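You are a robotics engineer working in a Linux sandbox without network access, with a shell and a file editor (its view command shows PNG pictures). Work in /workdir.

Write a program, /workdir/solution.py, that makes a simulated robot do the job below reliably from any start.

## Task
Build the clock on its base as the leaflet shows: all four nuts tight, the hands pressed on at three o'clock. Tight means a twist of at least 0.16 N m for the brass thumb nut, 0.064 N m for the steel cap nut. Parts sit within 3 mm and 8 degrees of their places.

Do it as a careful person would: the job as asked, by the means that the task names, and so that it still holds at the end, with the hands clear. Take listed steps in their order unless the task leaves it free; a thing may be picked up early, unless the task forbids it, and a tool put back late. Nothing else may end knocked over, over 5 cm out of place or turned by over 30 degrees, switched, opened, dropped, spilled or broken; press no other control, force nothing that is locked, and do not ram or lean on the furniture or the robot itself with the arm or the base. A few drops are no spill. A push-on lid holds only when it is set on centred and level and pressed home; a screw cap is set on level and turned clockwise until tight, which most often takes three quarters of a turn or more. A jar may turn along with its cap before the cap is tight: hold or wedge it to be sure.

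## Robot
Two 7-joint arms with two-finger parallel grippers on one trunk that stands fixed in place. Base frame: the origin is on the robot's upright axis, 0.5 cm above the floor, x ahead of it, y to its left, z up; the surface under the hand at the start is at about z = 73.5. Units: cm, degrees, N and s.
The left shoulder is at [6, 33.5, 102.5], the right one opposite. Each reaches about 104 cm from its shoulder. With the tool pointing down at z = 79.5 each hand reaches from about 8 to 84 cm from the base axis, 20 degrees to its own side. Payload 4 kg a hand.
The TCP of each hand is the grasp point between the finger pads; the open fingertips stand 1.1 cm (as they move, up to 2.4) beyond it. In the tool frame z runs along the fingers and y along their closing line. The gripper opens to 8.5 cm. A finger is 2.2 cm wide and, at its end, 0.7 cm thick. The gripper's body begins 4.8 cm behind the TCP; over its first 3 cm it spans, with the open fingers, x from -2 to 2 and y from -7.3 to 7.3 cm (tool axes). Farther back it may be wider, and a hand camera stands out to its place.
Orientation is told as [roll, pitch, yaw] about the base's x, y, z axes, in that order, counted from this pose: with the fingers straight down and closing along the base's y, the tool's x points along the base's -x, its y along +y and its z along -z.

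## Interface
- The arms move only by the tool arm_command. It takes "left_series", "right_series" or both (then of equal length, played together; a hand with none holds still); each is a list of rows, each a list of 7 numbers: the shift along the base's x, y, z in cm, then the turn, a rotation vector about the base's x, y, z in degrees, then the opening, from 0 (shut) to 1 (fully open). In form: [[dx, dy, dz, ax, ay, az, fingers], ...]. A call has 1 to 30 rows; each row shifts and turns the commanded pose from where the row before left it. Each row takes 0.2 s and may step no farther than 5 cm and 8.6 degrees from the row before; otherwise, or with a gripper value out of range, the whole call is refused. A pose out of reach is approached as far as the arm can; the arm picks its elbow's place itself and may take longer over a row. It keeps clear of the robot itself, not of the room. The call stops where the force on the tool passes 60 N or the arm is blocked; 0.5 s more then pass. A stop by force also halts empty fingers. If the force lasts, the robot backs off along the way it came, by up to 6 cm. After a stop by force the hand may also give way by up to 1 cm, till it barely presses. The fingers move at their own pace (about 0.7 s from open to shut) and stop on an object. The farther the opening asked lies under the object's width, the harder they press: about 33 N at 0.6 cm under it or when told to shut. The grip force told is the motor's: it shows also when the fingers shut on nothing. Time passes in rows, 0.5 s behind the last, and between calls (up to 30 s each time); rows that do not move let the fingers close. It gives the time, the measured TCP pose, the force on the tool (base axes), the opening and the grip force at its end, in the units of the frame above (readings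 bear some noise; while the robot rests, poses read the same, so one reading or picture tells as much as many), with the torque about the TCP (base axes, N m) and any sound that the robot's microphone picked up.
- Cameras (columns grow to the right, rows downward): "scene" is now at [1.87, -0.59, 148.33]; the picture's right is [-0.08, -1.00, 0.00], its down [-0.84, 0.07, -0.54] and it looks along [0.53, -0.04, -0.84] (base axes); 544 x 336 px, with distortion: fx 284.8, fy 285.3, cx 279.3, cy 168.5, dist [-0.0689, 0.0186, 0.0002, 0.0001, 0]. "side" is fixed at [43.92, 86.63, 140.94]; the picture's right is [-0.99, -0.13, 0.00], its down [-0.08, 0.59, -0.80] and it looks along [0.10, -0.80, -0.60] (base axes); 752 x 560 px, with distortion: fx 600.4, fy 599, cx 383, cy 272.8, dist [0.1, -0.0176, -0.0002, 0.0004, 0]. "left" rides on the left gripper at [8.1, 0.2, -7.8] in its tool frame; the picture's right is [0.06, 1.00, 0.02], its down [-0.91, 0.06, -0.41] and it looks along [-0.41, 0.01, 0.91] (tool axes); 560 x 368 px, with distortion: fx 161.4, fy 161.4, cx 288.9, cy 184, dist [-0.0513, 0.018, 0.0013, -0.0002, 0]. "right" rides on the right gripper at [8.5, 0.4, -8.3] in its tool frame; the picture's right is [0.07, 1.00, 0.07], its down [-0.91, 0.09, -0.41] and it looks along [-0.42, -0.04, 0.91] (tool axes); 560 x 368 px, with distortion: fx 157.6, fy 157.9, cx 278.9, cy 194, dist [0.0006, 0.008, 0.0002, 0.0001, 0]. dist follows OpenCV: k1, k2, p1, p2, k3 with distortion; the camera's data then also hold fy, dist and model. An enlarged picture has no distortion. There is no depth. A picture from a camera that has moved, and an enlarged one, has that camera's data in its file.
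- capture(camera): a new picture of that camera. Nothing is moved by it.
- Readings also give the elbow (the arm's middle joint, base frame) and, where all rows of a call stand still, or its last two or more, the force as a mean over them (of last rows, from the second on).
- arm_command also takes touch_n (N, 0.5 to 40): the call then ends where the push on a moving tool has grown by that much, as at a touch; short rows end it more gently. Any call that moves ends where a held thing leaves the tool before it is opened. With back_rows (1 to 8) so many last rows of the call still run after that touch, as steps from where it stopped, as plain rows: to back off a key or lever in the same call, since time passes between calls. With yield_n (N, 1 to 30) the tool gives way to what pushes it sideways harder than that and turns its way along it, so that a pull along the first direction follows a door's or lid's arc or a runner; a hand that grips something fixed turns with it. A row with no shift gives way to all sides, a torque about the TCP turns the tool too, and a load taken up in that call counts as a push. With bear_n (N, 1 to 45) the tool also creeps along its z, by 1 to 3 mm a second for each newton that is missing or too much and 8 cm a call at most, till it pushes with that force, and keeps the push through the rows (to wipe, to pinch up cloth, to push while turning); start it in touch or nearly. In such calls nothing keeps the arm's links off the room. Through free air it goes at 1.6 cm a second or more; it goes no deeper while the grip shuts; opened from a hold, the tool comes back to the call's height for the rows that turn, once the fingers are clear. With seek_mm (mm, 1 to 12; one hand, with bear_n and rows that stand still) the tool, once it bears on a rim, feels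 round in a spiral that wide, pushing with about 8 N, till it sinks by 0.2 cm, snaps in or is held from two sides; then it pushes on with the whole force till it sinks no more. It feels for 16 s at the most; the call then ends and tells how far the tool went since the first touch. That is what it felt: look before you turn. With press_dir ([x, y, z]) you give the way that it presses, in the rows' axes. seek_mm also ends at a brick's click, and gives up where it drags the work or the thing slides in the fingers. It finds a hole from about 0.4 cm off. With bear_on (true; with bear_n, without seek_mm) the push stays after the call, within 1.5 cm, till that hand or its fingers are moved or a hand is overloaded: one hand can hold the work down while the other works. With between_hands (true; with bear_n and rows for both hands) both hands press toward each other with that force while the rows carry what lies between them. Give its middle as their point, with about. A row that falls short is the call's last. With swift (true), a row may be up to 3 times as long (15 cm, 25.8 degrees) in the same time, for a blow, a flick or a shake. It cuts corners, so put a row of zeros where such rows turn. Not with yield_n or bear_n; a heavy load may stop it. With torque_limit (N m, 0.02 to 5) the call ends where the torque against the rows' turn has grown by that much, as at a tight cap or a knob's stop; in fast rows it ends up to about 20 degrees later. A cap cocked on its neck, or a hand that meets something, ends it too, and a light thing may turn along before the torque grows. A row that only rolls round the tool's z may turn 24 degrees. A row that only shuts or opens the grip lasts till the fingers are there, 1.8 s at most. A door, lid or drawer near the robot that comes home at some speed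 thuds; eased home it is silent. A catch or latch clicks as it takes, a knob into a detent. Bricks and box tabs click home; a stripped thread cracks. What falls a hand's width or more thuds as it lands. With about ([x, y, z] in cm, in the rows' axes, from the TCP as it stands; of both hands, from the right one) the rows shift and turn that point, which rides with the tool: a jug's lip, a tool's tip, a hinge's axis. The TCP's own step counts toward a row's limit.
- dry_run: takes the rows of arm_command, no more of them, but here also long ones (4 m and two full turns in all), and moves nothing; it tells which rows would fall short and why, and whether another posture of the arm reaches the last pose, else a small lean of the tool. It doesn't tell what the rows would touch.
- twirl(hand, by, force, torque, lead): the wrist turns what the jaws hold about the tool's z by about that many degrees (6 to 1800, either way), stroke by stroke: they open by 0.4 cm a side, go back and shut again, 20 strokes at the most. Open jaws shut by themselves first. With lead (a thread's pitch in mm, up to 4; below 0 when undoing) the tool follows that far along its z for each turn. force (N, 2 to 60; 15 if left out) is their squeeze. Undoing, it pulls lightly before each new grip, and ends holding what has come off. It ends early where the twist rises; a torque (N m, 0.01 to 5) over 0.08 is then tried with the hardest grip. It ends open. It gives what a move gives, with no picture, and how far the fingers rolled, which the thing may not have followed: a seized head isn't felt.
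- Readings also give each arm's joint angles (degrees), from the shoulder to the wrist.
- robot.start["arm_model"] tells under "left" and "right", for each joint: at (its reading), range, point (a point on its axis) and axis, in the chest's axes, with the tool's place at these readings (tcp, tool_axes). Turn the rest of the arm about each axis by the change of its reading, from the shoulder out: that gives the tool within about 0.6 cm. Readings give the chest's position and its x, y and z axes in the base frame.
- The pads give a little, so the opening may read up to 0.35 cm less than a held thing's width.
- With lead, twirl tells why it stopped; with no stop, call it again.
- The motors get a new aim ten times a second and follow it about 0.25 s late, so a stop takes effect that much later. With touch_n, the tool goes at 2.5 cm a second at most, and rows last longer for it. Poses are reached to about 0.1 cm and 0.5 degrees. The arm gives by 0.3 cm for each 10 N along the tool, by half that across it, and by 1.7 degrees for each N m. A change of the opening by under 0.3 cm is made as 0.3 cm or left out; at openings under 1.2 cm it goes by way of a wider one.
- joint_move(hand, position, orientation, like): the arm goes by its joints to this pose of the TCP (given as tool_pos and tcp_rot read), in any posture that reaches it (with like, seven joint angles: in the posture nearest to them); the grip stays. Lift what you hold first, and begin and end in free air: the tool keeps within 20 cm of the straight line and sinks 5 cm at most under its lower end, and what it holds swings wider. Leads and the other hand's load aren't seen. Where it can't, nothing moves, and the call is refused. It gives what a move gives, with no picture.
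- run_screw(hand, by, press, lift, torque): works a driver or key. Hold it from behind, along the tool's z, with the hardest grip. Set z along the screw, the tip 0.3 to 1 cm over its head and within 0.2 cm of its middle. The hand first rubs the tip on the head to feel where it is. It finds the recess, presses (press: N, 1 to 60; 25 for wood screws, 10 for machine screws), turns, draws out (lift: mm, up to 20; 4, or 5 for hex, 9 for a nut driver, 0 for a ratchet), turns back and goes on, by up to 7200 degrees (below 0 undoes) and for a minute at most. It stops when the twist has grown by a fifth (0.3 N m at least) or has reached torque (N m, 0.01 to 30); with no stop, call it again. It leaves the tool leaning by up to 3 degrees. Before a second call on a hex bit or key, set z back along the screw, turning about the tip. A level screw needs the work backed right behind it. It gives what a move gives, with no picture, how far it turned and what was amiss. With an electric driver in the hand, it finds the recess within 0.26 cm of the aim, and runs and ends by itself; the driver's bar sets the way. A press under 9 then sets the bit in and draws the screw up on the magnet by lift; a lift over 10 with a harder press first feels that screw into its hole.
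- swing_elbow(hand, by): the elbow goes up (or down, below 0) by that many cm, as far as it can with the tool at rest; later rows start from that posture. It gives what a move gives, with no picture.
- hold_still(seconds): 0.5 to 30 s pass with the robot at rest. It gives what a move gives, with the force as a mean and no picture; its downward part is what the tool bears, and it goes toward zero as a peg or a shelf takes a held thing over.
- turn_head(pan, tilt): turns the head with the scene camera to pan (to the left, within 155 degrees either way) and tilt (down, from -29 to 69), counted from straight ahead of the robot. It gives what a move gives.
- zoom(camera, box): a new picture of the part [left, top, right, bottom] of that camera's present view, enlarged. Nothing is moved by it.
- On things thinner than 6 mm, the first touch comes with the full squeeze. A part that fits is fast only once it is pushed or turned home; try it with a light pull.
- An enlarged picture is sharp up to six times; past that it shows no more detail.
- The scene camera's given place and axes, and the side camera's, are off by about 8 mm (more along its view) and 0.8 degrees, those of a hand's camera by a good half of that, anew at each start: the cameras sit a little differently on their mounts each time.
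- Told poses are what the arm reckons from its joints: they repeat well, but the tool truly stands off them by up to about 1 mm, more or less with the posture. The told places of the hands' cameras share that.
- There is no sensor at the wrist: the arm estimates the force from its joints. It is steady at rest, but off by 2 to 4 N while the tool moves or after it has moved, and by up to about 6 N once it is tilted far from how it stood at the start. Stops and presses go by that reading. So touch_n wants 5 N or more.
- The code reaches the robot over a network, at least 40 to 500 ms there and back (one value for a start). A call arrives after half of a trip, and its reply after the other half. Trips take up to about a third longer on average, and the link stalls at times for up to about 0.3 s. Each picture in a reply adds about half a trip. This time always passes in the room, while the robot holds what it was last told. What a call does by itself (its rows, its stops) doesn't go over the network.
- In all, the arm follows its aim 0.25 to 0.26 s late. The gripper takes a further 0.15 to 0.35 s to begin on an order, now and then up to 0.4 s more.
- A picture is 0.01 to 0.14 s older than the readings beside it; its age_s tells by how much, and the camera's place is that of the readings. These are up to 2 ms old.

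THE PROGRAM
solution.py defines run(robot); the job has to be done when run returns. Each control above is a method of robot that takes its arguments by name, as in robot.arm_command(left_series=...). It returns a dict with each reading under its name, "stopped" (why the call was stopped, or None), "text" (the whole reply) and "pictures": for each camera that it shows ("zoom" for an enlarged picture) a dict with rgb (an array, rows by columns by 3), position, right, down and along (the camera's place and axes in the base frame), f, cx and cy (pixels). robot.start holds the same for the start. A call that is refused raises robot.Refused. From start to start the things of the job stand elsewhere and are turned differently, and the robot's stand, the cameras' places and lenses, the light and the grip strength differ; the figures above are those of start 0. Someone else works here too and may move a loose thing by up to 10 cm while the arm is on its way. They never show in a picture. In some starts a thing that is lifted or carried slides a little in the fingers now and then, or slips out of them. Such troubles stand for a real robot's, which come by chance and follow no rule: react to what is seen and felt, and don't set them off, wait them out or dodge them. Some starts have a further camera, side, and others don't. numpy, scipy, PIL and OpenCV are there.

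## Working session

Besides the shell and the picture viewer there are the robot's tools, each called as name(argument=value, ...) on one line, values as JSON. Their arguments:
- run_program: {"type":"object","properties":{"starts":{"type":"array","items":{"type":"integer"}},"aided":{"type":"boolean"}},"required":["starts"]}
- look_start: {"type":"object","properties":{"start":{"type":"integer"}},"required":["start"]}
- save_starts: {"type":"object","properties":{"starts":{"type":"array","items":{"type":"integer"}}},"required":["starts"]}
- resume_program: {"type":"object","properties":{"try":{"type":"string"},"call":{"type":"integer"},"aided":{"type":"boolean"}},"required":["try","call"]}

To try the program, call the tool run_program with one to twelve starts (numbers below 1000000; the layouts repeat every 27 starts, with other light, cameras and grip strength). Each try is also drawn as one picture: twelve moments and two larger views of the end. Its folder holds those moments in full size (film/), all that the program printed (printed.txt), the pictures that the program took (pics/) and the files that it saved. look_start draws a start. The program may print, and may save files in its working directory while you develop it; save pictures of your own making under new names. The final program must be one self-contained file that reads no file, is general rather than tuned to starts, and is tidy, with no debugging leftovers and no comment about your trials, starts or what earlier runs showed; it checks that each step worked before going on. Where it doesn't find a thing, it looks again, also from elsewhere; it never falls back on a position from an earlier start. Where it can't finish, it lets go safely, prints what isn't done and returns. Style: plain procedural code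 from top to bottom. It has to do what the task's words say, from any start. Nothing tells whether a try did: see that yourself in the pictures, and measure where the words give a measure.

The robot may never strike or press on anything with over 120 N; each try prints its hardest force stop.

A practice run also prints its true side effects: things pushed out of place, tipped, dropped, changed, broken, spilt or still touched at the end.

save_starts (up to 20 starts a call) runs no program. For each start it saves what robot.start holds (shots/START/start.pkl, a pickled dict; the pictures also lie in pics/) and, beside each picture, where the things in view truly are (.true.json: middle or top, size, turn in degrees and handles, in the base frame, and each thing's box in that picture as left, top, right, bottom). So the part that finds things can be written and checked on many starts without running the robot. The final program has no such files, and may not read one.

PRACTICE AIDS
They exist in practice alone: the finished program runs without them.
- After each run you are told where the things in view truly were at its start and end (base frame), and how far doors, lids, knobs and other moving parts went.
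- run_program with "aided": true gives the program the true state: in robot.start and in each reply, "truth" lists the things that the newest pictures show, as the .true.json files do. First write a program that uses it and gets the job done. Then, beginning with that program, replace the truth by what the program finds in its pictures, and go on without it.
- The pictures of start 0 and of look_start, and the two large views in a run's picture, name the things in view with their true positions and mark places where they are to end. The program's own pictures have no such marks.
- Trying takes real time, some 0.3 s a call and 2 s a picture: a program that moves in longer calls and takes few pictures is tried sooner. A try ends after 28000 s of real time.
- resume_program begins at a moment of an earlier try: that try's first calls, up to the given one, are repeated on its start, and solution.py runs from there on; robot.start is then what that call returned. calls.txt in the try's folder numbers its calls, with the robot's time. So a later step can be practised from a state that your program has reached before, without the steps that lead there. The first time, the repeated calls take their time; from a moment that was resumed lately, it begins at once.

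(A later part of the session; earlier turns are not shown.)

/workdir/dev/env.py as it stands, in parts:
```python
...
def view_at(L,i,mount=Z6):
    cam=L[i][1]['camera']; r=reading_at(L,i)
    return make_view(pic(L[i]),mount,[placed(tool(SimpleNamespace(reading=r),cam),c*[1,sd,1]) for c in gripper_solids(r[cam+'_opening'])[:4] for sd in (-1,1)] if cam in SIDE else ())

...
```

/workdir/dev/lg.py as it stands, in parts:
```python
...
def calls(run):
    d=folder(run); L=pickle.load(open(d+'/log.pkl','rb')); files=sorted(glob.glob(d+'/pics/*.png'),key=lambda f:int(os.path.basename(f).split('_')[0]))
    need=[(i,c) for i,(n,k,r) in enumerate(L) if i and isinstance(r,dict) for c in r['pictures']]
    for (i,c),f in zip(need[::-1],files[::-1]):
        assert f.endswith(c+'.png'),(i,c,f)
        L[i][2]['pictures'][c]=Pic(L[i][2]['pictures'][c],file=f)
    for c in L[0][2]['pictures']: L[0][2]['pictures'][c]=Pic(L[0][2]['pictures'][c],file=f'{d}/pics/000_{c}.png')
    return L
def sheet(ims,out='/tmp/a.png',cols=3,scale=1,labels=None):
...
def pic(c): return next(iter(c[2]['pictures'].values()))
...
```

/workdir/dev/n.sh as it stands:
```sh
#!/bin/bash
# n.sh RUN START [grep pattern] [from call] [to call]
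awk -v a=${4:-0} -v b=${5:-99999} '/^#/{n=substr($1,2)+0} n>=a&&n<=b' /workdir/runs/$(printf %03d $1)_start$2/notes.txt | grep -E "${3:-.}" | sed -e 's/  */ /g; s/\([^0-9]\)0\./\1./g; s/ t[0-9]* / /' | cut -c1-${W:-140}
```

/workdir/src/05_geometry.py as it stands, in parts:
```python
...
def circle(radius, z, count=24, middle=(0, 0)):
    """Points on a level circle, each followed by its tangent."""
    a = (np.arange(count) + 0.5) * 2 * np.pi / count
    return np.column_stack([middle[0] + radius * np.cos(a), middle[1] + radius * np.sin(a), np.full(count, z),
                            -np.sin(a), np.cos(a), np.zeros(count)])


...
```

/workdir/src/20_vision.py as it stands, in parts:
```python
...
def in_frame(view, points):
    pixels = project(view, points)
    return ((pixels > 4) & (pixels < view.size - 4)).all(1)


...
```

run_program(starts=[115,140,166,168,171,172,173,174,175,165], aided=true)

```text
start 115: the program ran to its end; ended at 1825 s after 1068 calls; force stops 0; side effects: none; picture: runs/020_start115/film.png
truly, at the start (base frame, cm): clock base middle [73.3, 15.1, 80.9], turned -64.0 degrees; spring barrel middle [41.9, 54.9, 75.6], turned 177.0 degrees; centre wheel middle [64.8, 55.7, 77.6], turned 175.0 degrees; copper third wheel middle [75.5, 50.6, 75.9], turned -149.0 degrees; steel escape wheel middle [56.1, 53.2, 75.8], turned 14.0 degrees; black anchor middle [65.4, -22.0, 75.3], turned 116.0 degrees; brass bridge middle [57.4, 9.7, 76.0], turned 108.0 degrees; clock bell middle [51.0, 28.4, 75.6], turned 169.0 degrees; small hour wheel middle [67.5, -14.8, 75.4], turned 30.0 degrees; dial ring middle [83.8, -12.6, 75.3], turned -39.0 degrees; brass thumb nut middle [54.7, 35.7, 75.1], turned -83.0 degrees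; brass thumb nut middle [47.2, 44.3, 75.1], turned -57.0 degrees; brass thumb nut middle [66.2, -2.3, 75.1], turned -167.0 degrees; short hour hand middle [64.4, -29.2, 75.0], turned -64.0 degrees; long minute hand middle [90.2, -31.5, 75.0], turned 11.0 degrees; steel cap nut middle [67.3, -7.3, 75.3], turned 125.0 degrees
truly, at the end (base frame, cm): clock base middle [73.2, 15.1, 80.9], turned -64.0 degrees; spring barrel middle [71.2, 19.1, 77.9], turned 133.0 degrees; centre wheel middle [73.2, 15.1, 79.0], turned 143.0 degrees; copper third wheel middle [74.8, 11.8, 80.3], turned 137.0 degrees; steel escape wheel middle [76.2, 8.9, 80.8], turned -31.0 degrees; black anchor middle [77.3, 6.6, 81.2], turned -64.0 degrees; brass bridge middle [73.2, 15.1, 82.4], turned 116.0 degrees; clock bell middle [73.0, 26.7, 80.1], turned 175.0 degrees; small hour wheel middle [73.2, 15.1, 83.5], turned 35.0 degrees; dial ring middle [73.2, 15.1, 83.2], turned -64.0 degrees; brass thumb nut middle [68.0, 25.7, 83.2], turned -102.0 degrees; brass thumb nut middle [73.1, 26.7, 81.7], turned -85.0 degrees; brass thumb nut middle [78.4, 4.5, 83.2], turned -151.0 degrees; short hour hand middle [74.1, 13.2, 84.8], turned -64.0 degrees; long minute hand middle [76.1, 16.5, 85.7], turned -64.0 degrees; steel cap nut middle [73.2, 15.1, 86.9], turned 131.0 degrees
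The clock is built.

start 140: the program ran to its end; ended at 2042 s after 1231 calls; force stops 0; side effects: none; picture: runs/020_start140/film.png
truly, at the start (base frame, cm): clock base middle [78.2, -9.7, 80.3], turned -112.0 degrees; spring barrel middle [61.7, 20.0, 75.0], turned -16.0 degrees; centre wheel middle [87.8, 18.7, 76.0], turned 13.0 degrees; copper third wheel middle [66.3, 31.5, 75.3], turned 170.0 degrees; steel escape wheel middle [58.1, 28.5, 75.2], turned -75.0 degrees; black anchor middle [54.0, -37.7, 74.7], turned 95.0 degrees; brass bridge middle [53.7, -8.9, 75.4], turned 81.0 degrees; clock bell middle [71.3, 19.1, 75.0], turned 69.0 degrees; small hour wheel middle [75.1, 36.6, 74.8], turned 176.0 degrees; dial ring middle [73.4, -36.2, 74.7], turned -85.0 degrees; brass thumb nut middle [55.2, -26.7, 74.5], turned -35.0 degrees; brass thumb nut middle [49.8, -28.1, 74.5], turned 106.0 degrees; brass thumb nut middle [60.5, -46.6, 74.5], turned -30.0 degrees; short hour hand middle [61.6, -38.2, 74.4], turned 84.0 degrees; long minute hand middle [46.1, -49.0, 74.4], turned 67.0 degrees; steel cap nut middle [55.1, 7.9, 74.7], turned -86.0 degrees
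truly, at the end (base frame, cm): clock base middle [78.1, -9.5, 80.3], turned -111.0 degrees; spring barrel middle [79.7, -5.4, 77.3], turned 12.0 degrees; centre wheel middle [78.1, -9.6, 78.4], turned 1.0 degrees; copper third wheel middle [76.8, -12.9, 79.7], turned 120.0 degrees; steel escape wheel middle [75.6, -16.0, 80.2], turned -77.0 degrees; black anchor middle [74.6, -18.3, 80.6], turned -111.0 degrees; brass bridge middle [78.0, -9.6, 81.8], turned -112.0 degrees; clock bell middle [86.6, -1.5, 79.5], turned 98.0 degrees; small hour wheel middle [78.1, -9.5, 82.9], turned 113.0 degrees; dial ring middle [78.1, -9.5, 82.6], turned -111.0 degrees; brass thumb nut middle [73.8, -20.5, 82.6], turned -52.0 degrees; brass thumb nut middle [82.4, 1.4, 82.6], turned 149.0 degrees; brass thumb nut middle [86.6, -1.6, 81.1], turned 50.0 degrees; short hour hand middle [77.3, -11.5, 84.2], turned -112.0 degrees; long minute hand middle [81.1, -10.7, 85.1], turned -110.0 degrees; steel cap nut middle [78.1, -9.5, 86.3], turned -106.0 degrees
The clock is built.

start 166: the program ran to its end; ended at 2221 s after 1409 calls; force stops 0; side effects: none; picture: runs/020_start166/film.png
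truly, at the start (base frame, cm): clock base middle [65.3, 19.1, 79.9], turned -78.0 degrees; spring barrel middle [54.4, 41.9, 74.6], turned -163.0 degrees; centre wheel middle [75.1, 54.2, 75.6], turned 98.0 degrees; copper third wheel middle [45.4, 45.3, 74.9], turned -114.0 degrees; steel escape wheel middle [76.8, 38.9, 74.8], turned 171.0 degrees; black anchor middle [57.6, -0.2, 74.4], turned 77.0 degrees; brass bridge middle [52.0, 19.7, 75.1], turned -83.0 degrees; clock bell middle [51.1, -7.6, 74.7], turned -153.0 degrees; small hour wheel middle [44.1, 22.4, 74.4], turned 128.0 degrees; dial ring middle [77.2, -6.0, 74.4], turned 17.0 degrees; brass thumb nut middle [47.6, 8.1, 74.2], turned -19.0 degrees; brass thumb nut middle [39.8, 53.4, 74.2], turned -71.0 degrees; brass thumb nut middle [56.9, -6.6, 74.2], turned 138.0 degrees; short hour hand middle [57.1, -13.8, 74.1], turned -4.0 degrees; long minute hand middle [62.9, -22.6, 74.1], turned -25.0 degrees; steel cap nut middle [55.1, 58.9, 74.3], turned -47.0 degrees
truly, at the end (base frame, cm): clock base middle [65.3, 19.1, 79.9], turned -78.0 degrees; spring barrel middle [64.4, 23.5, 77.0], turned 159.0 degrees; centre wheel middle [65.3, 19.2, 78.0], turned 67.0 degrees; copper third wheel middle [66.0, 15.6, 79.3], turned 165.0 degrees; steel escape wheel middle [66.7, 12.4, 79.8], turned 113.0 degrees; black anchor middle [67.2, 9.9, 80.2], turned -74.0 degrees; brass bridge middle [65.2, 19.2, 81.5], turned 102.0 degrees; clock bell middle [67.9, 30.5, 79.2], turned -101.0 degrees; small hour wheel middle [65.3, 19.2, 82.5], turned 160.0 degrees; dial ring middle [65.3, 19.1, 82.2], turned -78.0 degrees; brass thumb nut middle [62.8, 30.7, 82.3], turned -34.0 degrees; brass thumb nut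 middle [68.0, 30.5, 80.8], turned -85.0 degrees; brass thumb nut middle [67.7, 7.6, 82.3], turned 151.0 degrees; short hour hand middle [65.7, 17.1, 83.8], turned -78.0 degrees; long minute hand middle [68.4, 19.9, 84.7], turned -77.0 degrees; steel cap nut middle [65.3, 19.1, 85.9], turned -51.0 degrees
The clock is built.

start 168: the program ran to its end; ended at 1146 s after 677 calls; force stops 0; side effects: none; picture: runs/020_start168/film.png
truly, at the start (base frame, cm): clock base middle [65.7, 13.3, 79.6], turned -68.0 degrees; spring barrel middle [50.4, 35.9, 74.3], turned -55.0 degrees; centre wheel middle [61.9, 41.8, 76.3], turned -180.0 degrees; copper third wheel middle [61.0, 34.7, 75.6], turned -150.0 degrees; steel escape wheel middle [68.6, 53.8, 74.5], turned -92.0 degrees; black anchor middle [56.3, 61.8, 74.1], turned -40.0 degrees; brass bridge middle [46.9, 9.6, 74.8], turned 96.0 degrees; clock bell middle [43.0, 51.3, 74.4], turned -114.0 degrees; small hour wheel middle [55.4, -18.1, 74.1], turned 61.0 degrees; dial ring middle [79.9, -13.1, 74.1], turned -86.0 degrees; brass thumb nut middle [63.0, -8.7, 73.9], turned 24.0 degrees; brass thumb nut middle [63.0, -17.6, 73.9], turned -65.0 degrees; brass thumb nut middle [37.5, 41.5, 73.9], turned 66.0 degrees; short hour hand middle [61.6, -31.9, 73.8], turned 31.0 degrees; long minute hand middle [78.9, -27.6, 73.8], turned -154.0 degrees; steel cap nut middle [49.2, -15.2, 74.0], turned -98.0 degrees
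truly, at the end (base frame, cm): clock base middle [65.7, 13.3, 79.6], turned -68.0 degrees; spring barrel middle [64.0, 17.5, 76.7], turned -73.0 degrees; centre wheel middle [65.7, 13.4, 77.7], turned 128.0 degrees; copper third wheel middle [67.0, 9.9, 79.0], turned 158.0 degrees; steel escape wheel middle [78.0, 54.0, 74.5], turned -95.0 degrees; black anchor middle [56.3, 61.8, 74.1], turned -40.0 degrees; brass bridge middle [46.9, 9.6, 74.8], turned 96.0 degrees; clock bell middle [43.0, 51.3, 74.4], turned -114.0 degrees; small hour wheel middle [55.4, -18.1, 74.1], turned 61.0 degrees; dial ring middle [79.9, -13.1, 74.1], turned -86.0 degrees; brass thumb nut middle [63.0, -8.7, 73.9], turned 24.0 degrees; brass thumb nut middle [63.0, -17.6, 73.9], turned -65.0 degrees; brass thumb nut middle [37.5, 41.5, 73.9], turned 66.0 degrees; short hour hand middle [61.6, -31.9, 73.8], turned 31.0 degrees; long minute hand middle [78.9, -27.6, 73.8], turned -154.0 degrees; steel cap nut middle [49.2, -15.2, 74.0], turned -98.0 degrees
The clock is not finished: the escape wheel is not to be found. Still to be fitted: escape wheel, anchor, bell, bridge, thumb nut, thumb nut, thumb nut, hour wheel, dial, hour hand, minute hand, cap nut.

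start 171: the program ran to its end; ended at 2132 s after 1321 calls; force stops 0; side effects: none; picture: runs/020_start171/film.png
truly, at the start (base frame, cm): clock base middle [67.3, 21.3, 80.5], turned -69.0 degrees; spring barrel middle [52.3, 51.8, 75.2], turned 55.0 degrees; centre wheel middle [61.4, 58.0, 77.2], turned -172.0 degrees; copper third wheel middle [76.4, 40.6, 75.5], turned 81.0 degrees; steel escape wheel middle [76.4, 59.2, 75.4], turned 107.0 degrees; black anchor middle [59.5, 1.5, 74.9], turned 75.0 degrees; brass bridge middle [53.0, 16.4, 75.6], turned 97.0 degrees; clock bell middle [48.9, 71.1, 75.2], turned 149.0 degrees; small hour wheel middle [56.6, -8.3, 75.0], turned -157.0 degrees; dial ring middle [72.0, -8.5, 74.9], turned -52.0 degrees; brass thumb nut middle [45.1, 26.3, 74.7], turned -102.0 degrees; brass thumb nut middle [46.8, 31.9, 74.7], turned -18.0 degrees; brass thumb nut middle [53.5, -21.1, 74.7], turned 138.0 degrees; short hour hand middle [54.2, -30.2, 74.6], turned -161.0 degrees; long minute hand middle [74.5, -19.9, 74.6], turned -63.0 degrees; steel cap nut middle [59.1, 5.1, 74.9], turned 115.0 degrees
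truly, at the end (base frame, cm): clock base middle [67.3, 21.3, 80.5], turned -69.0 degrees; spring barrel middle [65.7, 25.5, 77.5], turned 17.0 degrees; centre wheel middle [67.3, 21.4, 78.6], turned 122.0 degrees; copper third wheel middle [68.6, 18.0, 79.9], turned 150.0 degrees; steel escape wheel middle [69.8, 14.9, 80.4], turned 49.0 degrees; black anchor middle [70.7, 12.6, 80.8], turned -65.0 degrees; brass bridge middle [67.3, 21.3, 82.0], turned 111.0 degrees; clock bell middle [68.2, 33.0, 79.7], turned 81.0 degrees; small hour wheel middle [67.3, 21.4, 83.1], turned -152.0 degrees; dial ring middle [67.3, 21.3, 82.8], turned -69.0 degrees; brass thumb nut middle [71.6, 10.4, 82.8], turned -131.0 degrees; brass thumb nut middle [63.0, 32.3, 82.8], turned 16.0 degrees; brass thumb nut middle [68.1, 32.9, 81.3], turned -177.0 degrees; short hour hand middle [68.1, 19.4, 84.4], turned -68.0 degrees; long minute hand middle [70.3, 22.5, 85.3], turned -68.0 degrees; steel cap nut middle [67.3, 21.3, 86.5], turned 138.0 degrees
The clock is built.

start 172: the program ran to its end; ended at 1650 s after 978 calls; force stops 0; side effects: none; picture: runs/020_start172/film.png
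truly, at the start (base frame, cm): clock base middle [70.6, -6.0, 79.7], turned -84.0 degrees; spring barrel middle [69.3, 46.3, 74.4], turned -135.0 degrees; centre wheel middle [87.9, 24.9, 75.4], turned -53.0 degrees; copper third wheel middle [76.0, 17.7, 75.7], turned 113.0 degrees; steel escape wheel middle [66.5, 38.9, 74.6], turned 144.0 degrees; black anchor middle [53.5, -40.3, 74.1], turned -33.0 degrees; brass bridge middle [48.8, -5.6, 74.8], turned -84.0 degrees; clock bell middle [62.0, 21.5, 74.4], turned 50.0 degrees; small hour wheel middle [54.8, 34.1, 74.2], turned 130.0 degrees; dial ring middle [67.9, -35.2, 74.1], turned -69.0 degrees; brass thumb nut middle [46.7, -20.5, 73.9], turned -171.0 degrees; brass thumb nut middle [54.5, -29.7, 73.9], turned -84.0 degrees; brass thumb nut middle [44.3, -34.6, 73.9], turned -82.0 degrees; short hour hand middle [44.2, -51.6, 73.8], turned -170.0 degrees; long minute hand middle [65.6, -48.4, 73.8], turned 68.0 degrees; steel cap nut middle [52.4, 10.2, 74.1], turned -159.0 degrees
truly, at the end (base frame, cm): clock base middle [70.5, -6.0, 79.7], turned -83.0 degrees; spring barrel middle [70.0, -1.6, 76.7], turned -179.0 degrees; centre wheel middle [70.6, -6.0, 77.8], turned -94.0 degrees; copper third wheel middle [70.9, -9.6, 79.1], turned 108.0 degrees; steel escape wheel middle [71.3, -12.8, 79.6], turned 120.0 degrees; black anchor middle [71.6, -15.4, 80.0], turned -80.0 degrees; brass bridge middle [70.5, -6.0, 81.2], turned -84.0 degrees; clock bell middle [74.3, 5.0, 78.9], turned 36.0 degrees; small hour wheel middle [70.5, -6.0, 82.3], turned 147.0 degrees; dial ring middle [70.5, -6.0, 82.0], turned -83.0 degrees; brass thumb nut middle [71.9, -17.7, 82.0], turned 157.0 degrees; brass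 thumb nut middle [69.2, 5.7, 82.0], turned -20.0 degrees; brass thumb nut middle [74.3, 5.0, 80.5], turned -47.0 degrees; short hour hand middle [70.8, -8.1, 83.6], turned -83.0 degrees; long minute hand middle [73.8, -5.9, 84.3], turned -89.0 degrees; steel cap nut middle [52.4, 10.2, 74.1], turned -159.0 degrees
The clock is not finished: it found no way there; nothing moved. Still to be fitted: minute hand, cap nut.

start 173: the program ran to its end; ended at 2184 s after 1038 calls; force stops 0; side effects: none; picture: runs/020_start173/film.png
truly, at the start (base frame, cm): clock base middle [65.7, -9.9, 79.3], turned -103.0 degrees; spring barrel middle [75.0, 37.8, 74.0], turned 164.0 degrees; centre wheel middle [56.5, 31.7, 75.0], turned 134.0 degrees; copper third wheel middle [65.9, 16.9, 75.3], turned 133.0 degrees; steel escape wheel middle [49.4, 18.2, 74.2], turned -82.0 degrees; black anchor middle [92.0, 20.0, 73.8], turned 117.0 degrees; brass bridge middle [51.5, -6.8, 74.5], turned 65.0 degrees; clock bell middle [54.9, 16.1, 74.1], turned -74.0 degrees; small hour wheel middle [44.0, -8.1, 73.8], turned -128.0 degrees; dial ring middle [62.9, -33.8, 73.8], turned 7.0 degrees; brass thumb nut middle [51.1, -32.8, 73.6], turned 149.0 degrees; brass thumb nut middle [46.8, -29.9, 73.6], turned 49.0 degrees; brass thumb nut middle [41.5, -40.0, 73.6], turned 75.0 degrees; short hour hand middle [60.4, -48.8, 73.5], turned -101.0 degrees; long minute hand middle [51.8, -45.5, 73.5], turned -90.0 degrees; steel cap nut middle [51.8, -27.2, 73.7], turned -178.0 degrees
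truly, at the end (base frame, cm): clock base middle [65.7, -9.9, 79.3], turned -103.0 degrees; spring barrel middle [66.7, -5.6, 76.4], turned 111.0 degrees; centre wheel middle [65.7, -9.9, 77.4], turned 133.0 degrees; copper third wheel middle [65.0, -13.5, 78.7], turned 139.0 degrees; steel escape wheel middle [64.2, -16.6, 79.2], turned -92.0 degrees; black anchor middle [63.6, -19.1, 79.6], turned -98.0 degrees; brass bridge middle [65.7, -9.9, 80.9], turned 77.0 degrees; clock bell middle [72.9, -0.7, 78.6], turned -117.0 degrees; small hour wheel middle [65.7, -9.9, 81.9], turned -142.0 degrees; dial ring middle [65.7, -9.9, 81.6], turned -103.0 degrees; brass thumb nut middle [63.1, -21.4, 81.7], turned 153.0 degrees; brass thumb nut middle [68.3, 1.6, 81.7], turned 58.0 degrees; brass thumb nut middle [72.9, -0.8, 80.2], turned 12.0 degrees; short hour hand middle [65.3, -12.0, 83.2], turned -103.0 degrees; long minute hand middle [68.9, -10.6, 84.1], turned -102.0 degrees; steel cap nut middle [65.7, -9.9, 85.3], turned -140.0 degrees
The clock is built.

start 174: the program ran to its end; ended at 1938 s after 1115 calls; force stops 0; side effects: none; picture: runs/020_start174/film.png
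truly, at the start (base frame, cm): clock base middle [67.0, 9.3, 79.6], turned -79.0 degrees; spring barrel middle [46.9, 36.5, 74.3], turned -1.0 degrees; centre wheel middle [57.6, 32.7, 75.3], turned -133.0 degrees; copper third wheel middle [72.4, 31.9, 74.6], turned -111.0 degrees; steel escape wheel middle [62.9, 43.8, 75.5], turned -133.0 degrees; black anchor middle [44.3, 46.6, 74.0], turned -118.0 degrees; brass bridge middle [52.0, 11.7, 74.7], turned 109.0 degrees; clock bell middle [48.3, 1.2, 74.3], turned -167.0 degrees; small hour wheel middle [52.9, 45.5, 74.1], turned -178.0 degrees; dial ring middle [72.9, -13.8, 74.0], turned -58.0 degrees; brass thumb nut middle [82.8, 45.6, 73.8], turned -81.0 degrees; brass thumb nut middle [58.2, -13.3, 73.8], turned -68.0 degrees; brass thumb nut middle [55.9, -23.3, 73.8], turned -7.0 degrees; short hour hand middle [65.7, -31.3, 73.7], turned -124.0 degrees; long minute hand middle [86.6, -31.3, 73.7], turned 115.0 degrees; steel cap nut middle [55.0, -15.0, 74.0], turned -56.0 degrees
truly, at the end (base frame, cm): clock base middle [67.0, 9.3, 79.6], turned -79.0 degrees; spring barrel middle [66.1, 13.7, 76.6], turned -30.0 degrees; centre wheel middle [67.0, 9.3, 77.7], turned 180.0 degrees; copper third wheel middle [67.7, 5.8, 79.0], turned -170.0 degrees; steel escape wheel middle [68.3, 2.6, 79.5], turned 163.0 degrees; black anchor middle [68.8, 0.1, 79.9], turned -79.0 degrees; brass bridge middle [66.9, 9.4, 81.1], turned 101.0 degrees; clock bell middle [69.9, 20.6, 78.8], turned 174.0 degrees; small hour wheel middle [67.0, 9.4, 82.2], turned 123.0 degrees; dial ring middle [67.0, 9.3, 81.9], turned -79.0 degrees; brass thumb nut middle [69.8, 20.6, 80.4], turned -123.0 degrees; brass thumb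 nut middle [69.3, -2.2, 81.9], turned -92.0 degrees; brass thumb nut middle [64.6, 20.9, 81.9], turned 8.0 degrees; short hour hand middle [67.4, 7.3, 83.5], turned -78.0 degrees; long minute hand middle [70.1, 10.1, 84.4], turned -76.0 degrees; steel cap nut middle [67.0, 9.3, 85.6], turned -38.0 degrees
The clock is built.

start 175: the program ran to its end; ended at 1905 s after 1183 calls; force stops 0; side effects: none; picture: runs/020_start175/film.png
truly, at the start (base frame, cm): clock base middle [68.9, 3.5, 80.0], turned -98.0 degrees; spring barrel middle [63.1, 24.9, 74.7], turned 15.0 degrees; centre wheel middle [54.6, 36.9, 75.7], turned -12.0 degrees; copper third wheel middle [73.9, 37.9, 76.0], turned -121.0 degrees; steel escape wheel middle [54.2, 27.4, 74.9], turned 64.0 degrees; black anchor middle [50.6, -10.7, 74.5], turned 164.0 degrees; brass bridge middle [50.3, 8.6, 75.2], turned 82.0 degrees; clock bell middle [53.8, -20.6, 74.8], turned 140.0 degrees; small hour wheel middle [62.5, 45.2, 74.5], turned 22.0 degrees; dial ring middle [73.1, -25.7, 74.5], turned -172.0 degrees; brass thumb nut middle [71.2, 47.5, 74.3], turned -105.0 degrees; brass thumb nut middle [47.1, -17.7, 74.3], turned 145.0 degrees; brass thumb nut middle [59.9, -30.4, 74.3], turned 49.0 degrees; short hour hand middle [72.8, -40.1, 74.2], turned -10.0 degrees; long minute hand middle [43.9, -35.9, 74.2], turned -33.0 degrees; steel cap nut middle [86.2, 35.6, 74.4], turned -169.0 degrees
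truly, at the end (base frame, cm): clock base middle [68.9, 3.5, 80.0], turned -98.0 degrees; spring barrel middle [69.5, 7.9, 77.1], turned -23.0 degrees; centre wheel middle [68.9, 3.5, 78.1], turned 3.0 degrees; copper third wheel middle [68.4, -0.1, 79.4], turned -70.0 degrees; steel escape wheel middle [68.0, -3.4, 79.9], turned -36.0 degrees; black anchor middle [67.6, -5.8, 80.4], turned -94.0 degrees; brass bridge middle [68.9, 3.5, 81.6], turned 83.0 degrees; clock bell middle [75.3, 13.2, 79.3], turned 173.0 degrees; small hour wheel middle [68.9, 3.5, 82.6], turned 15.0 degrees; dial ring middle [68.9, 3.5, 82.3], turned -98.0 degrees; brass thumb nut middle [70.5, 15.2, 82.4], turned -111.0 degrees; brass thumb nut middle [67.3, -8.2, 82.4], turned 138.0 degrees; brass thumb nut middle [75.3, 13.2, 80.9], turned 145.0 degrees; short hour hand middle [68.6, 1.4, 83.9], turned -98.0 degrees; long minute hand middle [72.1, 3.1, 84.8], turned -97.0 degrees; steel cap nut middle [68.9, 3.5, 86.0], turned 153.0 degrees
The clock is built.

start 165: the program ran to its end; ended at 2027 s after 1222 calls; force stops 0; side effects: none; picture: runs/020_start165/film.png
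truly, at the start (base frame, cm): clock base middle [73.8, -4.5, 80.6], turned -103.0 degrees; spring barrel middle [59.2, 15.2, 75.3], turned 145.0 degrees; centre wheel middle [73.4, 42.3, 76.3], turned 51.0 degrees; copper third wheel middle [73.6, 26.2, 76.6], turned 46.0 degrees; steel escape wheel middle [83.1, 33.9, 75.5], turned 44.0 degrees; black anchor middle [48.7, -34.0, 75.1], turned -52.0 degrees; brass bridge middle [55.4, -3.8, 75.8], turned 94.0 degrees; clock bell middle [55.1, 27.5, 75.4], turned 154.0 degrees; small hour wheel middle [46.0, -28.7, 75.1], turned 153.0 degrees; dial ring middle [67.4, -34.5, 75.1], turned -91.0 degrees; brass thumb nut middle [54.6, 41.5, 74.9], turned 23.0 degrees; brass thumb nut middle [54.3, -28.7, 74.9], turned -72.0 degrees; brass thumb nut middle [50.0, -15.5, 74.9], turned -67.0 degrees; short hour hand middle [51.6, -42.0, 74.8], turned -31.0 degrees; long minute hand middle [65.2, -55.4, 74.8], turned -95.0 degrees; steel cap nut middle [48.1, 1.3, 75.0], turned -166.0 degrees
truly, at the end (base frame, cm): clock base middle [73.7, -4.5, 80.6], turned -102.0 degrees; spring barrel middle [74.7, -0.2, 77.7], turned 62.0 degrees; centre wheel middle [73.4, 42.3, 76.3], turned 51.0 degrees; copper third wheel middle [72.9, -8.0, 80.0], turned 97.0 degrees; steel escape wheel middle [72.2, -11.2, 80.5], turned 32.0 degrees; black anchor middle [71.6, -13.7, 81.0], turned -98.0 degrees; brass bridge middle [73.8, -4.5, 82.2], turned 77.0 degrees; clock bell middle [80.9, 4.7, 79.9], turned -169.0 degrees; small hour wheel middle [73.7, -4.4, 83.2], turned 110.0 degrees; dial ring middle [73.7, -4.5, 82.9], turned -102.0 degrees; brass thumb nut middle [76.3, 7.0, 83.0], turned 9.0 degrees; brass thumb nut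 middle [80.9, 4.7, 81.5], turned -47.0 degrees; brass thumb nut middle [71.2, -16.0, 83.0], turned -85.0 degrees; short hour hand middle [73.3, -6.6, 84.5], turned -101.0 degrees; long minute hand middle [76.9, -5.1, 85.4], turned -101.0 degrees; steel cap nut middle [73.7, -4.5, 86.6], turned -158.0 degrees
The clock is built.
```

```bash
cd /workdir && W=170 dev/n.sh 20 165 '.' 100 300 | grep -v -E 'calibrate|settle|locate' | head -70
```

```text
#127 survey barrel .61 [59.44 15.26 74.39] off [.24 .06 .09] tilt 0
#127 survey centre wheel .5 [73.38 26.02 74.39] off [ -.02 -16.28 .09] tilt 0
#127 survey hour wheel .54 [ 46.08 -28.77 74.39] off [ .08 -.07 .09] tilt 0
#127 survey minute hand .78 [ 61.94 -55.18 74.39] off [-.08 -.06 .09] 1.0 tilt 0
#127 survey hour hand .77 [ 49.83 -41.03 74.39] off [ .05 -.13 .09] -1.0 tilt 0
#127 survey anchor .75 [ 49.12 -34.43 74.39] off [ .15 -.1 .09] -2.0 tilt 0
#127 survey thumb nut .66 [ 54.45 -28.8 74.39] off [ .15 -.1 .09] tilt 0
#127 survey thumb nut .66 [ 50.16 -15.53 74.39] off [ .16 -.03 .09] tilt 0
#127 survey thumb nut .62 [54.92 41.74 74.39] off [.32 .24 .09] tilt 0
#127 survey escape wheel .66 [83.06 33.88 74.39] off [-.04 -.02 .09] tilt 0
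#127 survey bell .77 [55.37 27.68 74.39] off [.27 .18 .09] tilt 0
#127 survey cap nut .73 [48.35 1.35 74.39] off [.25 .05 .09] tilt 0
#127 state 0
#127 == barrel barrel direct left 3.69 [30. 22. -.] [-52.86 22. ] 5.45 6.85
#129 spot barrel .52 off [ .02 -.03 .09] tilt 0
#133 inspect barrel .6 off [ .02 -.04 .01] tilt 0 lean .0
#136 take barrel [-. -.09 -.03] 5.36 False
#138 in hand barrel .56 [ .04 -.01 -. ] lean .22 off [ .01 -.02 .03] tilt 0 5.36
#148 in hand barrel .56 [ .02 -. -. ] lean .0 off [ .08 -.06 .09] tilt 0 5.36
#151 in hand barrel .57 [-.01 .02 -. ] lean .14 off [ .02 -.01 .09] tilt 0 5.36
#153 gate 0 -.53 [.4, 1.3, -1.0]
#154 lowered -.02 1.4 [1.4, -.1, -.5] 5.36
#160 seated barrel 2 .53 [ .02 .02 -. ] .0 true off [-.04 .02 -.05] tilt 0
#160 state 1
#160 == centre wheel centre direct left 1.86 [-10. 22. .] [-12.87 22. ] 1.25 2.65
#162 spot centre wheel .28 off [ .15 -16.11 .09] tilt 0
#166 inspect centre wheel .47 off [ .24 -16.1 -.4 ] tilt 0 lean .0
#169 take centre wheel [ .02 -.03 -.04] 1.22 False
#171 in hand centre wheel .55 [ .01 -.02 . ] lean .2 off [ .24 -16.07 2.66] tilt 0 1.22
#178 in hand centre wheel .53 [-.04 -.01 . ] lean .22 off [ .34 -46.74 14.19] tilt 0 1.22
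#181 in hand centre wheel .57 [.04 . . ] lean .22 off [ .32 -46.82 12.87] tilt 0 1.22
#184 gate 0 -.56 [-.2, -.4, -.3]
#186 lowered .08 0 [1.4, .8, .9] 1.22
#192 seated centre wheel 2 .48 [ . .12 -.54] .01 true off [ .4 -46.83 2.43] tilt 0
#192 state 2
#193 >> ['left hand out of reach, approached as far as the arm can: row 20 (row 20: joint 1 at its end (1 is a']
#198 follow .83 [ .18 -.01 .01]
#215 survey hour wheel .5 [ 46.2 -28.76 74.3 ] off [ .2 -.06 . ] tilt 0
#215 survey minute hand .77 [ 62.07 -55.31 74.3 ] off [ .06 -.19 . ] 1.0 tilt 0
#215 survey hour hand .78 [ 49.94 -41.09 74.3 ] off [ .17 -.18 . ] -1.0 tilt 0
#215 survey anchor .76 [ 49.18 -34.48 74.3 ] off [ .21 -.14 . ] -2.0 tilt 0
#215 survey thumb nut .66 [ 54.56 -28.78 74.3 ] off [ .26 -.08 . ] tilt 0
#215 survey thumb nut .65 [ 50.22 -15.53 74.3 ] off [ .22 -.03 . ] tilt 0
#215 survey thumb nut .64 [54.97 41.78 74.3 ] off [.37 .28 . ] tilt 0
#215 survey escape wheel .65 [83.22 33.92 74.3 ] off [.12 .02 . ] tilt 0
#215 survey bell .76 [55.42 27.72 74.3 ] off [.32 .22 . ] tilt 0
#215 survey cap nut .71 [48.4 1.39 74.3 ] off [.3 .09 . ] tilt 0
#230 examine third wheel .44 lean .0 gap 3.3 [73.78 -4.43 77.6 ] off [-.02 .07 .1 ] tilt 3
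#230 == third wheel third direct right 2.38 [-30.04 22. . ] [27.13 22. ] 1.25 2.65
#232 spot third wheel .31 off [-.03 .01 .1 ] tilt 3
#236 inspect third wheel .58 off [-.03 .06 .18] tilt 3 lean 2.38
#239 take third wheel [-.02 .07 -.01] 1.22 False
#241 in hand third wheel .47 [ .02 -. .18] lean 2.13 off [. .05 .21] tilt 1 1.18
#251 in hand third wheel .64 [ .01 -.03 . ] lean .23 off [-.03 .06 .18] tilt 1 1.18
#254 in hand third wheel .59 [.02 .01 . ] lean .27 off [.01 .05 .14] tilt 1 1.18
#257 gate 0 -.55 [-.7, .8, 1.3]
#258 lowered .23 0 [-2.4, 1.3, 2.6] 1.18
#264 seated third wheel 2 .66 [ .04 -.02 -.02] -.0 true off [-.04 .08 .07] tilt 0
#264 state 3
#264 == escape wheel escape direct left 1.67 [-. 22. .] [-12.78 22. ] 1.25 2.65
#267 spot escape wheel .7 off [-.01 .07 . ] tilt 0
#271 inspect escape wheel .66 off [-. .07 -.06] tilt 0 lean .0
#274 take escape wheel [ .06 -.02 -.01] 1.25 False
#276 in hand escape wheel .65 [ . -. .] lean .1 off [ . -.01 -.09] tilt 0 1.25
#286 in hand escape wheel .65 [-.02 .01 . ] lean .09 off [-. . -.11] tilt 0 1.25
#289 in hand escape wheel .58 [ .03 -. . ] lean .0 off [-.03 -.02 -.1 ] tilt 0 1.25
#290 gate 0 -.56 [.5, 1.5, -.5]
#291 lowered .13 0 [1.0, -.3, .2] 1.25
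#297 seated escape wheel 2 .68 [ .03 -.02 -.04] -.0 true off [-.04 .07 -.06] tilt 0
#297 state 4
```

```bash
cd /workdir && W=170 dev/n.sh 20 168 '.' 205 700 | grep -v -E 'calibrate|settle|locate|survey' | head -50; echo; W=250 dev/n.sh 20 172 '.' 945 999 | grep -v -E 'calibrate|settle|locate|survey' | head -30
```

```text
#205 take third wheel [ .01 -.02 .02] 1.2 False
#207 in hand third wheel .57 [-. -.02 . ] lean .0 off [-.01 .03 -.05] tilt 0 1.2
#217 in hand third wheel .54 [-.07 . . ] lean .22 off [-.09 .05 -.11] tilt 0 1.2
#220 in hand third wheel .55 [.06 . . ] lean .36 off [-.01 .01 -.03] tilt 0 1.2
#224 gate 0 -.53 [.7, 2.2, 1.6]
#225 lowered .06 0 [1.0, -.1, 1.0] 1.15
#231 seated third wheel 2 .59 [-. -.05 -.06] .0 true off [. .08 .03] tilt 0
#231 state 3
#231 == escape wheel escape direct left .08 [20. -. .] [-27.75 -. ] 1.25 2.65
#233 spot escape wheel .66 off [ .02 -.07 .02] tilt 0
#237 inspect escape wheel .34 off [-9.38 -.26 -.04] tilt 0 lean .0
#237 LOST escape wheel
#241 follow .81 [ .08 .04 -. ]
#270 examine escape wheel .22 lean 36.24 gap .46 [76.93 54.77 73.96] off [-1.07 .77 .66] tilt 0
#276 examine escape wheel .16 lean 40.87 gap -.04 [76.4 53.55 73.58] off [-1.6 -.45 .28] tilt 0
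#283 examine escape wheel .16 lean 129.99 gap -.85 [106.63 -19.89 74.5 ] off [ 28.63 -73.89 1.2 ] tilt 0
#290 examine escape wheel .19 lean 132.29 gap .77 [73.81 34.42 76.12] off [ -4.19 -19.58 2.82] tilt 0
#297 examine escape wheel .1 lean 140.59 gap -1.22 [106.34 -27.64 74.28] off [ 28.34 -81.64 .98] tilt 0
#312 examine escape wheel .1 lean 45.49 gap -2.08 [75.68 24.6 71.71] off [ -2.32 -29.4 -1.59] tilt 0
#318 examine escape wheel .13 lean 127.16 gap -2.57 [82.2 7.27 72.79] off [ 4.2 -46.73 -.51] tilt 0
#324 examine escape wheel .12 lean 141.33 gap .54 [77.63 21.19 76.06] off [ -.37 -32.81 2.76] tilt 0
#330 examine escape wheel .17 lean 137.17 gap 2.16 [74.04 34.44 77.59] off [ -3.96 -19.56 4.29] tilt 0
#336 examine escape wheel .12 lean 130.6 gap .68 [75.92 30.68 76.02] off [ -2.08 -23.32 2.72] tilt 0
#340 follow .79 [-.06 .01 -.03]
#375 examine escape wheel .1 lean 134.75 gap .2 [105.08 -29.14 75.59] off [ 27.08 -83.14 2.29] tilt 0
#381 examine escape wheel .12 lean 128.16 gap -2.99 [104.77 -32.44 72.36] off [ 26.77 -86.44 -.94] tilt 0
#388 examine escape wheel .06 lean 137.04 gap -1.2 [54.25 40.9 74.24] off [-23.75 -13.1 .94] tilt 0
#394 examine escape wheel .05 lean 134.86 gap .98 [46.34 48.89 76.37] off [-31.66 -5.11 3.07] tilt 0
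#400 examine escape wheel .06 lean 40.5 gap -.82 [53.11 39.53 72.78] off [-24.89 -14.47 -.52] tilt 0
#404 follow .81 [ .17 .01 -.08]
#433 examine escape wheel .06 lean 39.96 gap -1.68 [53.05 39.58 71.92] off [-24.95 -14.42 -1.38] tilt 0
#439 examine escape wheel .07 lean 38.99 gap -.57 [59.52 33.58 73.01] off [-18.48 -20.42 -.29] tilt 0
#445 examine escape wheel .05 lean 39.39 gap .04 [62.42 44.89 73.62] off [-15.58 -9.11 .32] tilt 0
#451 examine escape wheel .14 lean 135.49 gap -.56 [71.72 44.82 74.84] off [-6.28 -9.18 1.54] tilt 0
#457 examine escape wheel .07 lean 133.58 gap -3.21 [53.45 21.75 72.16] off [-24.55 -32.25 -1.14] tilt 0
#461 follow .8 [ .1 .04 -.03]
#490 examine escape wheel .24 lean 27.35 gap .29 [78.06 55. 73.75] off [.06 1. .45] tilt 0
#496 examine escape wheel .18 lean 30.18 gap .03 [76.99 53.71 73.5 ] off [-1.01 -.29 .2 ] tilt 0
#503 examine escape wheel .17 lean 126.07 gap -.55 [106.36 -19.66 74.81] off [ 28.36 -73.66 1.51] tilt 0
#510 examine escape wheel .12 lean 132.12 gap .36 [74.22 30.88 75.7 ] off [ -3.78 -23.12 2.4 ] tilt 0
#517 examine escape wheel .11 lean 135.64 gap -1.0 [106.26 -27.64 74.4 ] off [ 28.26 -81.64 1.1 ] tilt 0
#532 examine escape wheel .11 lean 35.03 gap -.65 [76.17 28.43 72.84] off [ -1.83 -25.57 -.46] tilt 0
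#538 examine escape wheel .12 lean 132.51 gap -.0 [77.23 19.75 75.34] off [ -.77 -34.25 2.04] tilt 0
#544 examine escape wheel .17 lean 41.32 gap 1.03 [75.4 35.09 74.66] off [ -2.6 -18.91 1.36] tilt 0
#550 examine escape wheel .14 lean 128.12 gap -2.66 [82.23 7.33 72.7 ] off [ 4.23 -46.67 -.6 ] tilt 0
#556 examine escape wheel .06 lean 134.17 gap 4.94 [60.51 30.78 80.31] off [-17.49 -23.22 7.01] tilt 0
#560 follow .81 [-.08 .03 -. ]
#594 examine escape wheel .1 lean 134.57 gap -1.8 [104.68 -32.19 73.58] off [ 26.68 -86.19 .28] tilt 0
#600 examine escape wheel .13 lean 130.98 gap -2.4 [104.61 -33.19 72.95] off [ 26.61 -87.19 -.35] tilt 0
#607 examine escape wheel .07 lean 131.57 gap -.54 [56.65 35.81 74.81] off [-21.35 -18.19 1.51] tilt 0

#945 inspect minute hand .76 off [-.04 .06 -.21] -.1 tilt 0 lean .0
#948 take minute hand [ .05 -.01 .03] 1.4 False
#950 in hand minute hand .79 [-.06 .02 -.04] lean 2.78 off [-.03 .03 -.25] .6 tilt 0 1.4
#961 in hand minute hand .6 [.06 .01 .07] lean 2.57 off [ .03 -.03 -.04] 1.2 tilt 3 1.37
#964 in hand minute hand .57 [.08 .02 .08] lean .16 off [-.04 .06 .14] .5 tilt 2 1.37
#966 gate 0 -.57 [1.7, 1.0, 1.9]
#967 lowered .27 0 [.9, .1, 5.7] 1.4
#973 seated minute hand 2 .68 [-.05 .02 .24] -5.43 true off [-.08 -.03 .38] 5.5 tilt 6
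#975 >> ['left hand out of reach, approached as far as the arm can: row 22 (row 22: joint 1 at its end (1 is a']
#976 REFUSED joint_move it found no way there; nothing moved
#977 calls 977 real 2143 cpu 156
```

```bash
cd /workdir && python3 - <<'E'
exec(open('/workdir/dev/env.py').read())
L=calls('020_165')
print([(i,L[i][1].get('camera')) for i in range(100,128) if L[i][2]['pictures']])
ims=[]
for i in range(108,128):
    if L[i][0]=='zoom' and any(t['name'] in('centre wheel','copper third wheel') for t in L[i][2].get('truth',[])): ims.append((i,pic(L[i])['rgb']))
ims=ims[:4]+[(i,pic(L[i])['rgb']) for i in (163,166)]
sheet([a for _,a in ims],'/tmp/a1.png',3,.8,[i for i,_ in ims])
E
```

```text
[(100, 'right'), (101, 'right'), (102, 'right'), (103, 'right'), (104, 'right'), (105, 'right'), (106, 'right'), (107, 'right'), (109, 'scene'), (111, 'scene'), (112, 'scene'), (113, 'scene'), (114, 'scene'), (115, 'scene'), (116, 'scene'), (117, 'scene'), (118, 'scene'), (119, 'scene'), (120, 'scene'), (121, 'scene'), (122, 'scene'), (123, 'scene'), (124, 'scene'), (125, 'scene'), (126, 'scene'), (127, 'scene')]
```

View /tmp/a1.png

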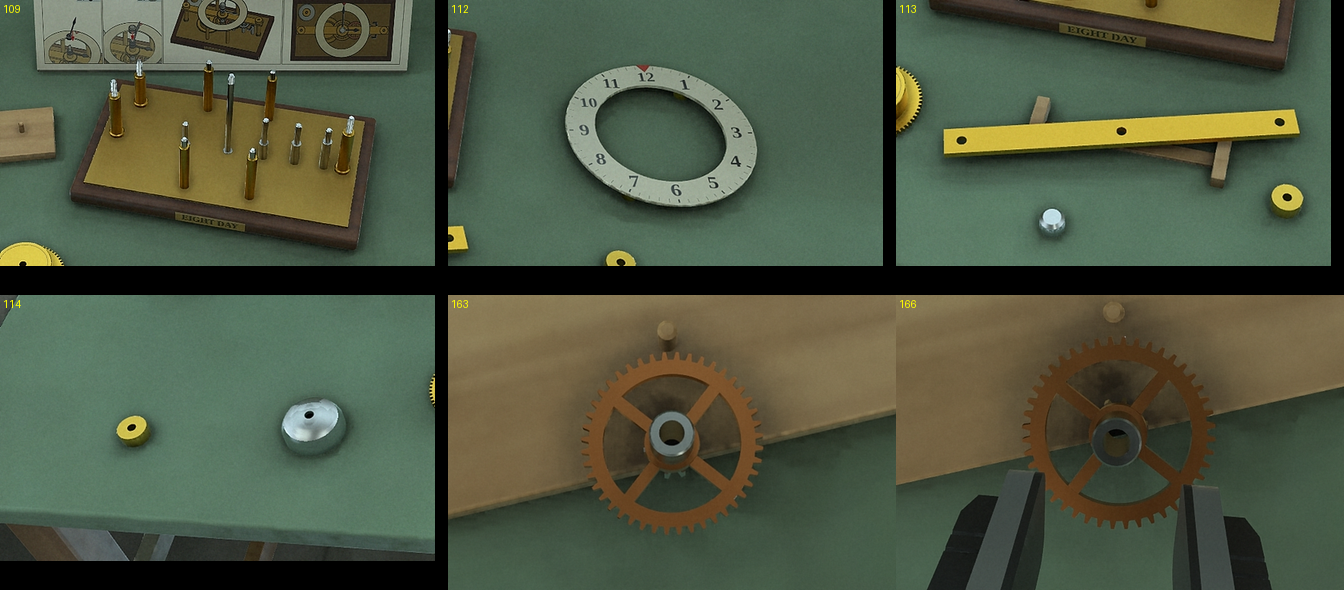

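```bash
cd /workdir && python3 - <<'E'
exec(open('/workdir/dev/env.py').read())
L=calls('020_165')
ims=[]
for name in ('centre wheel','copper third wheel'):
  for i in range(114,128):
    v=view_at(L,i); T=[t for t in L[i][2].get('truth',[]) if t['name']==name]
    if T and in_frame(v,np.array(T[0]['centre'])+circle(3,0)[:,:3]).all(): ims.append((i,v.rgb)); break
L=calls('020_168')
idx=[i for i in range(262,271) if L[i][2]['pictures']]
ims+=[(i,pic(L[i])['rgb']) for i in [234]+idx[-3:]]
sheet([a for _,a in ims],'/tmp/a2.png',3,.8,[i for i,_ in ims])
E
```

```text
(no output)
```

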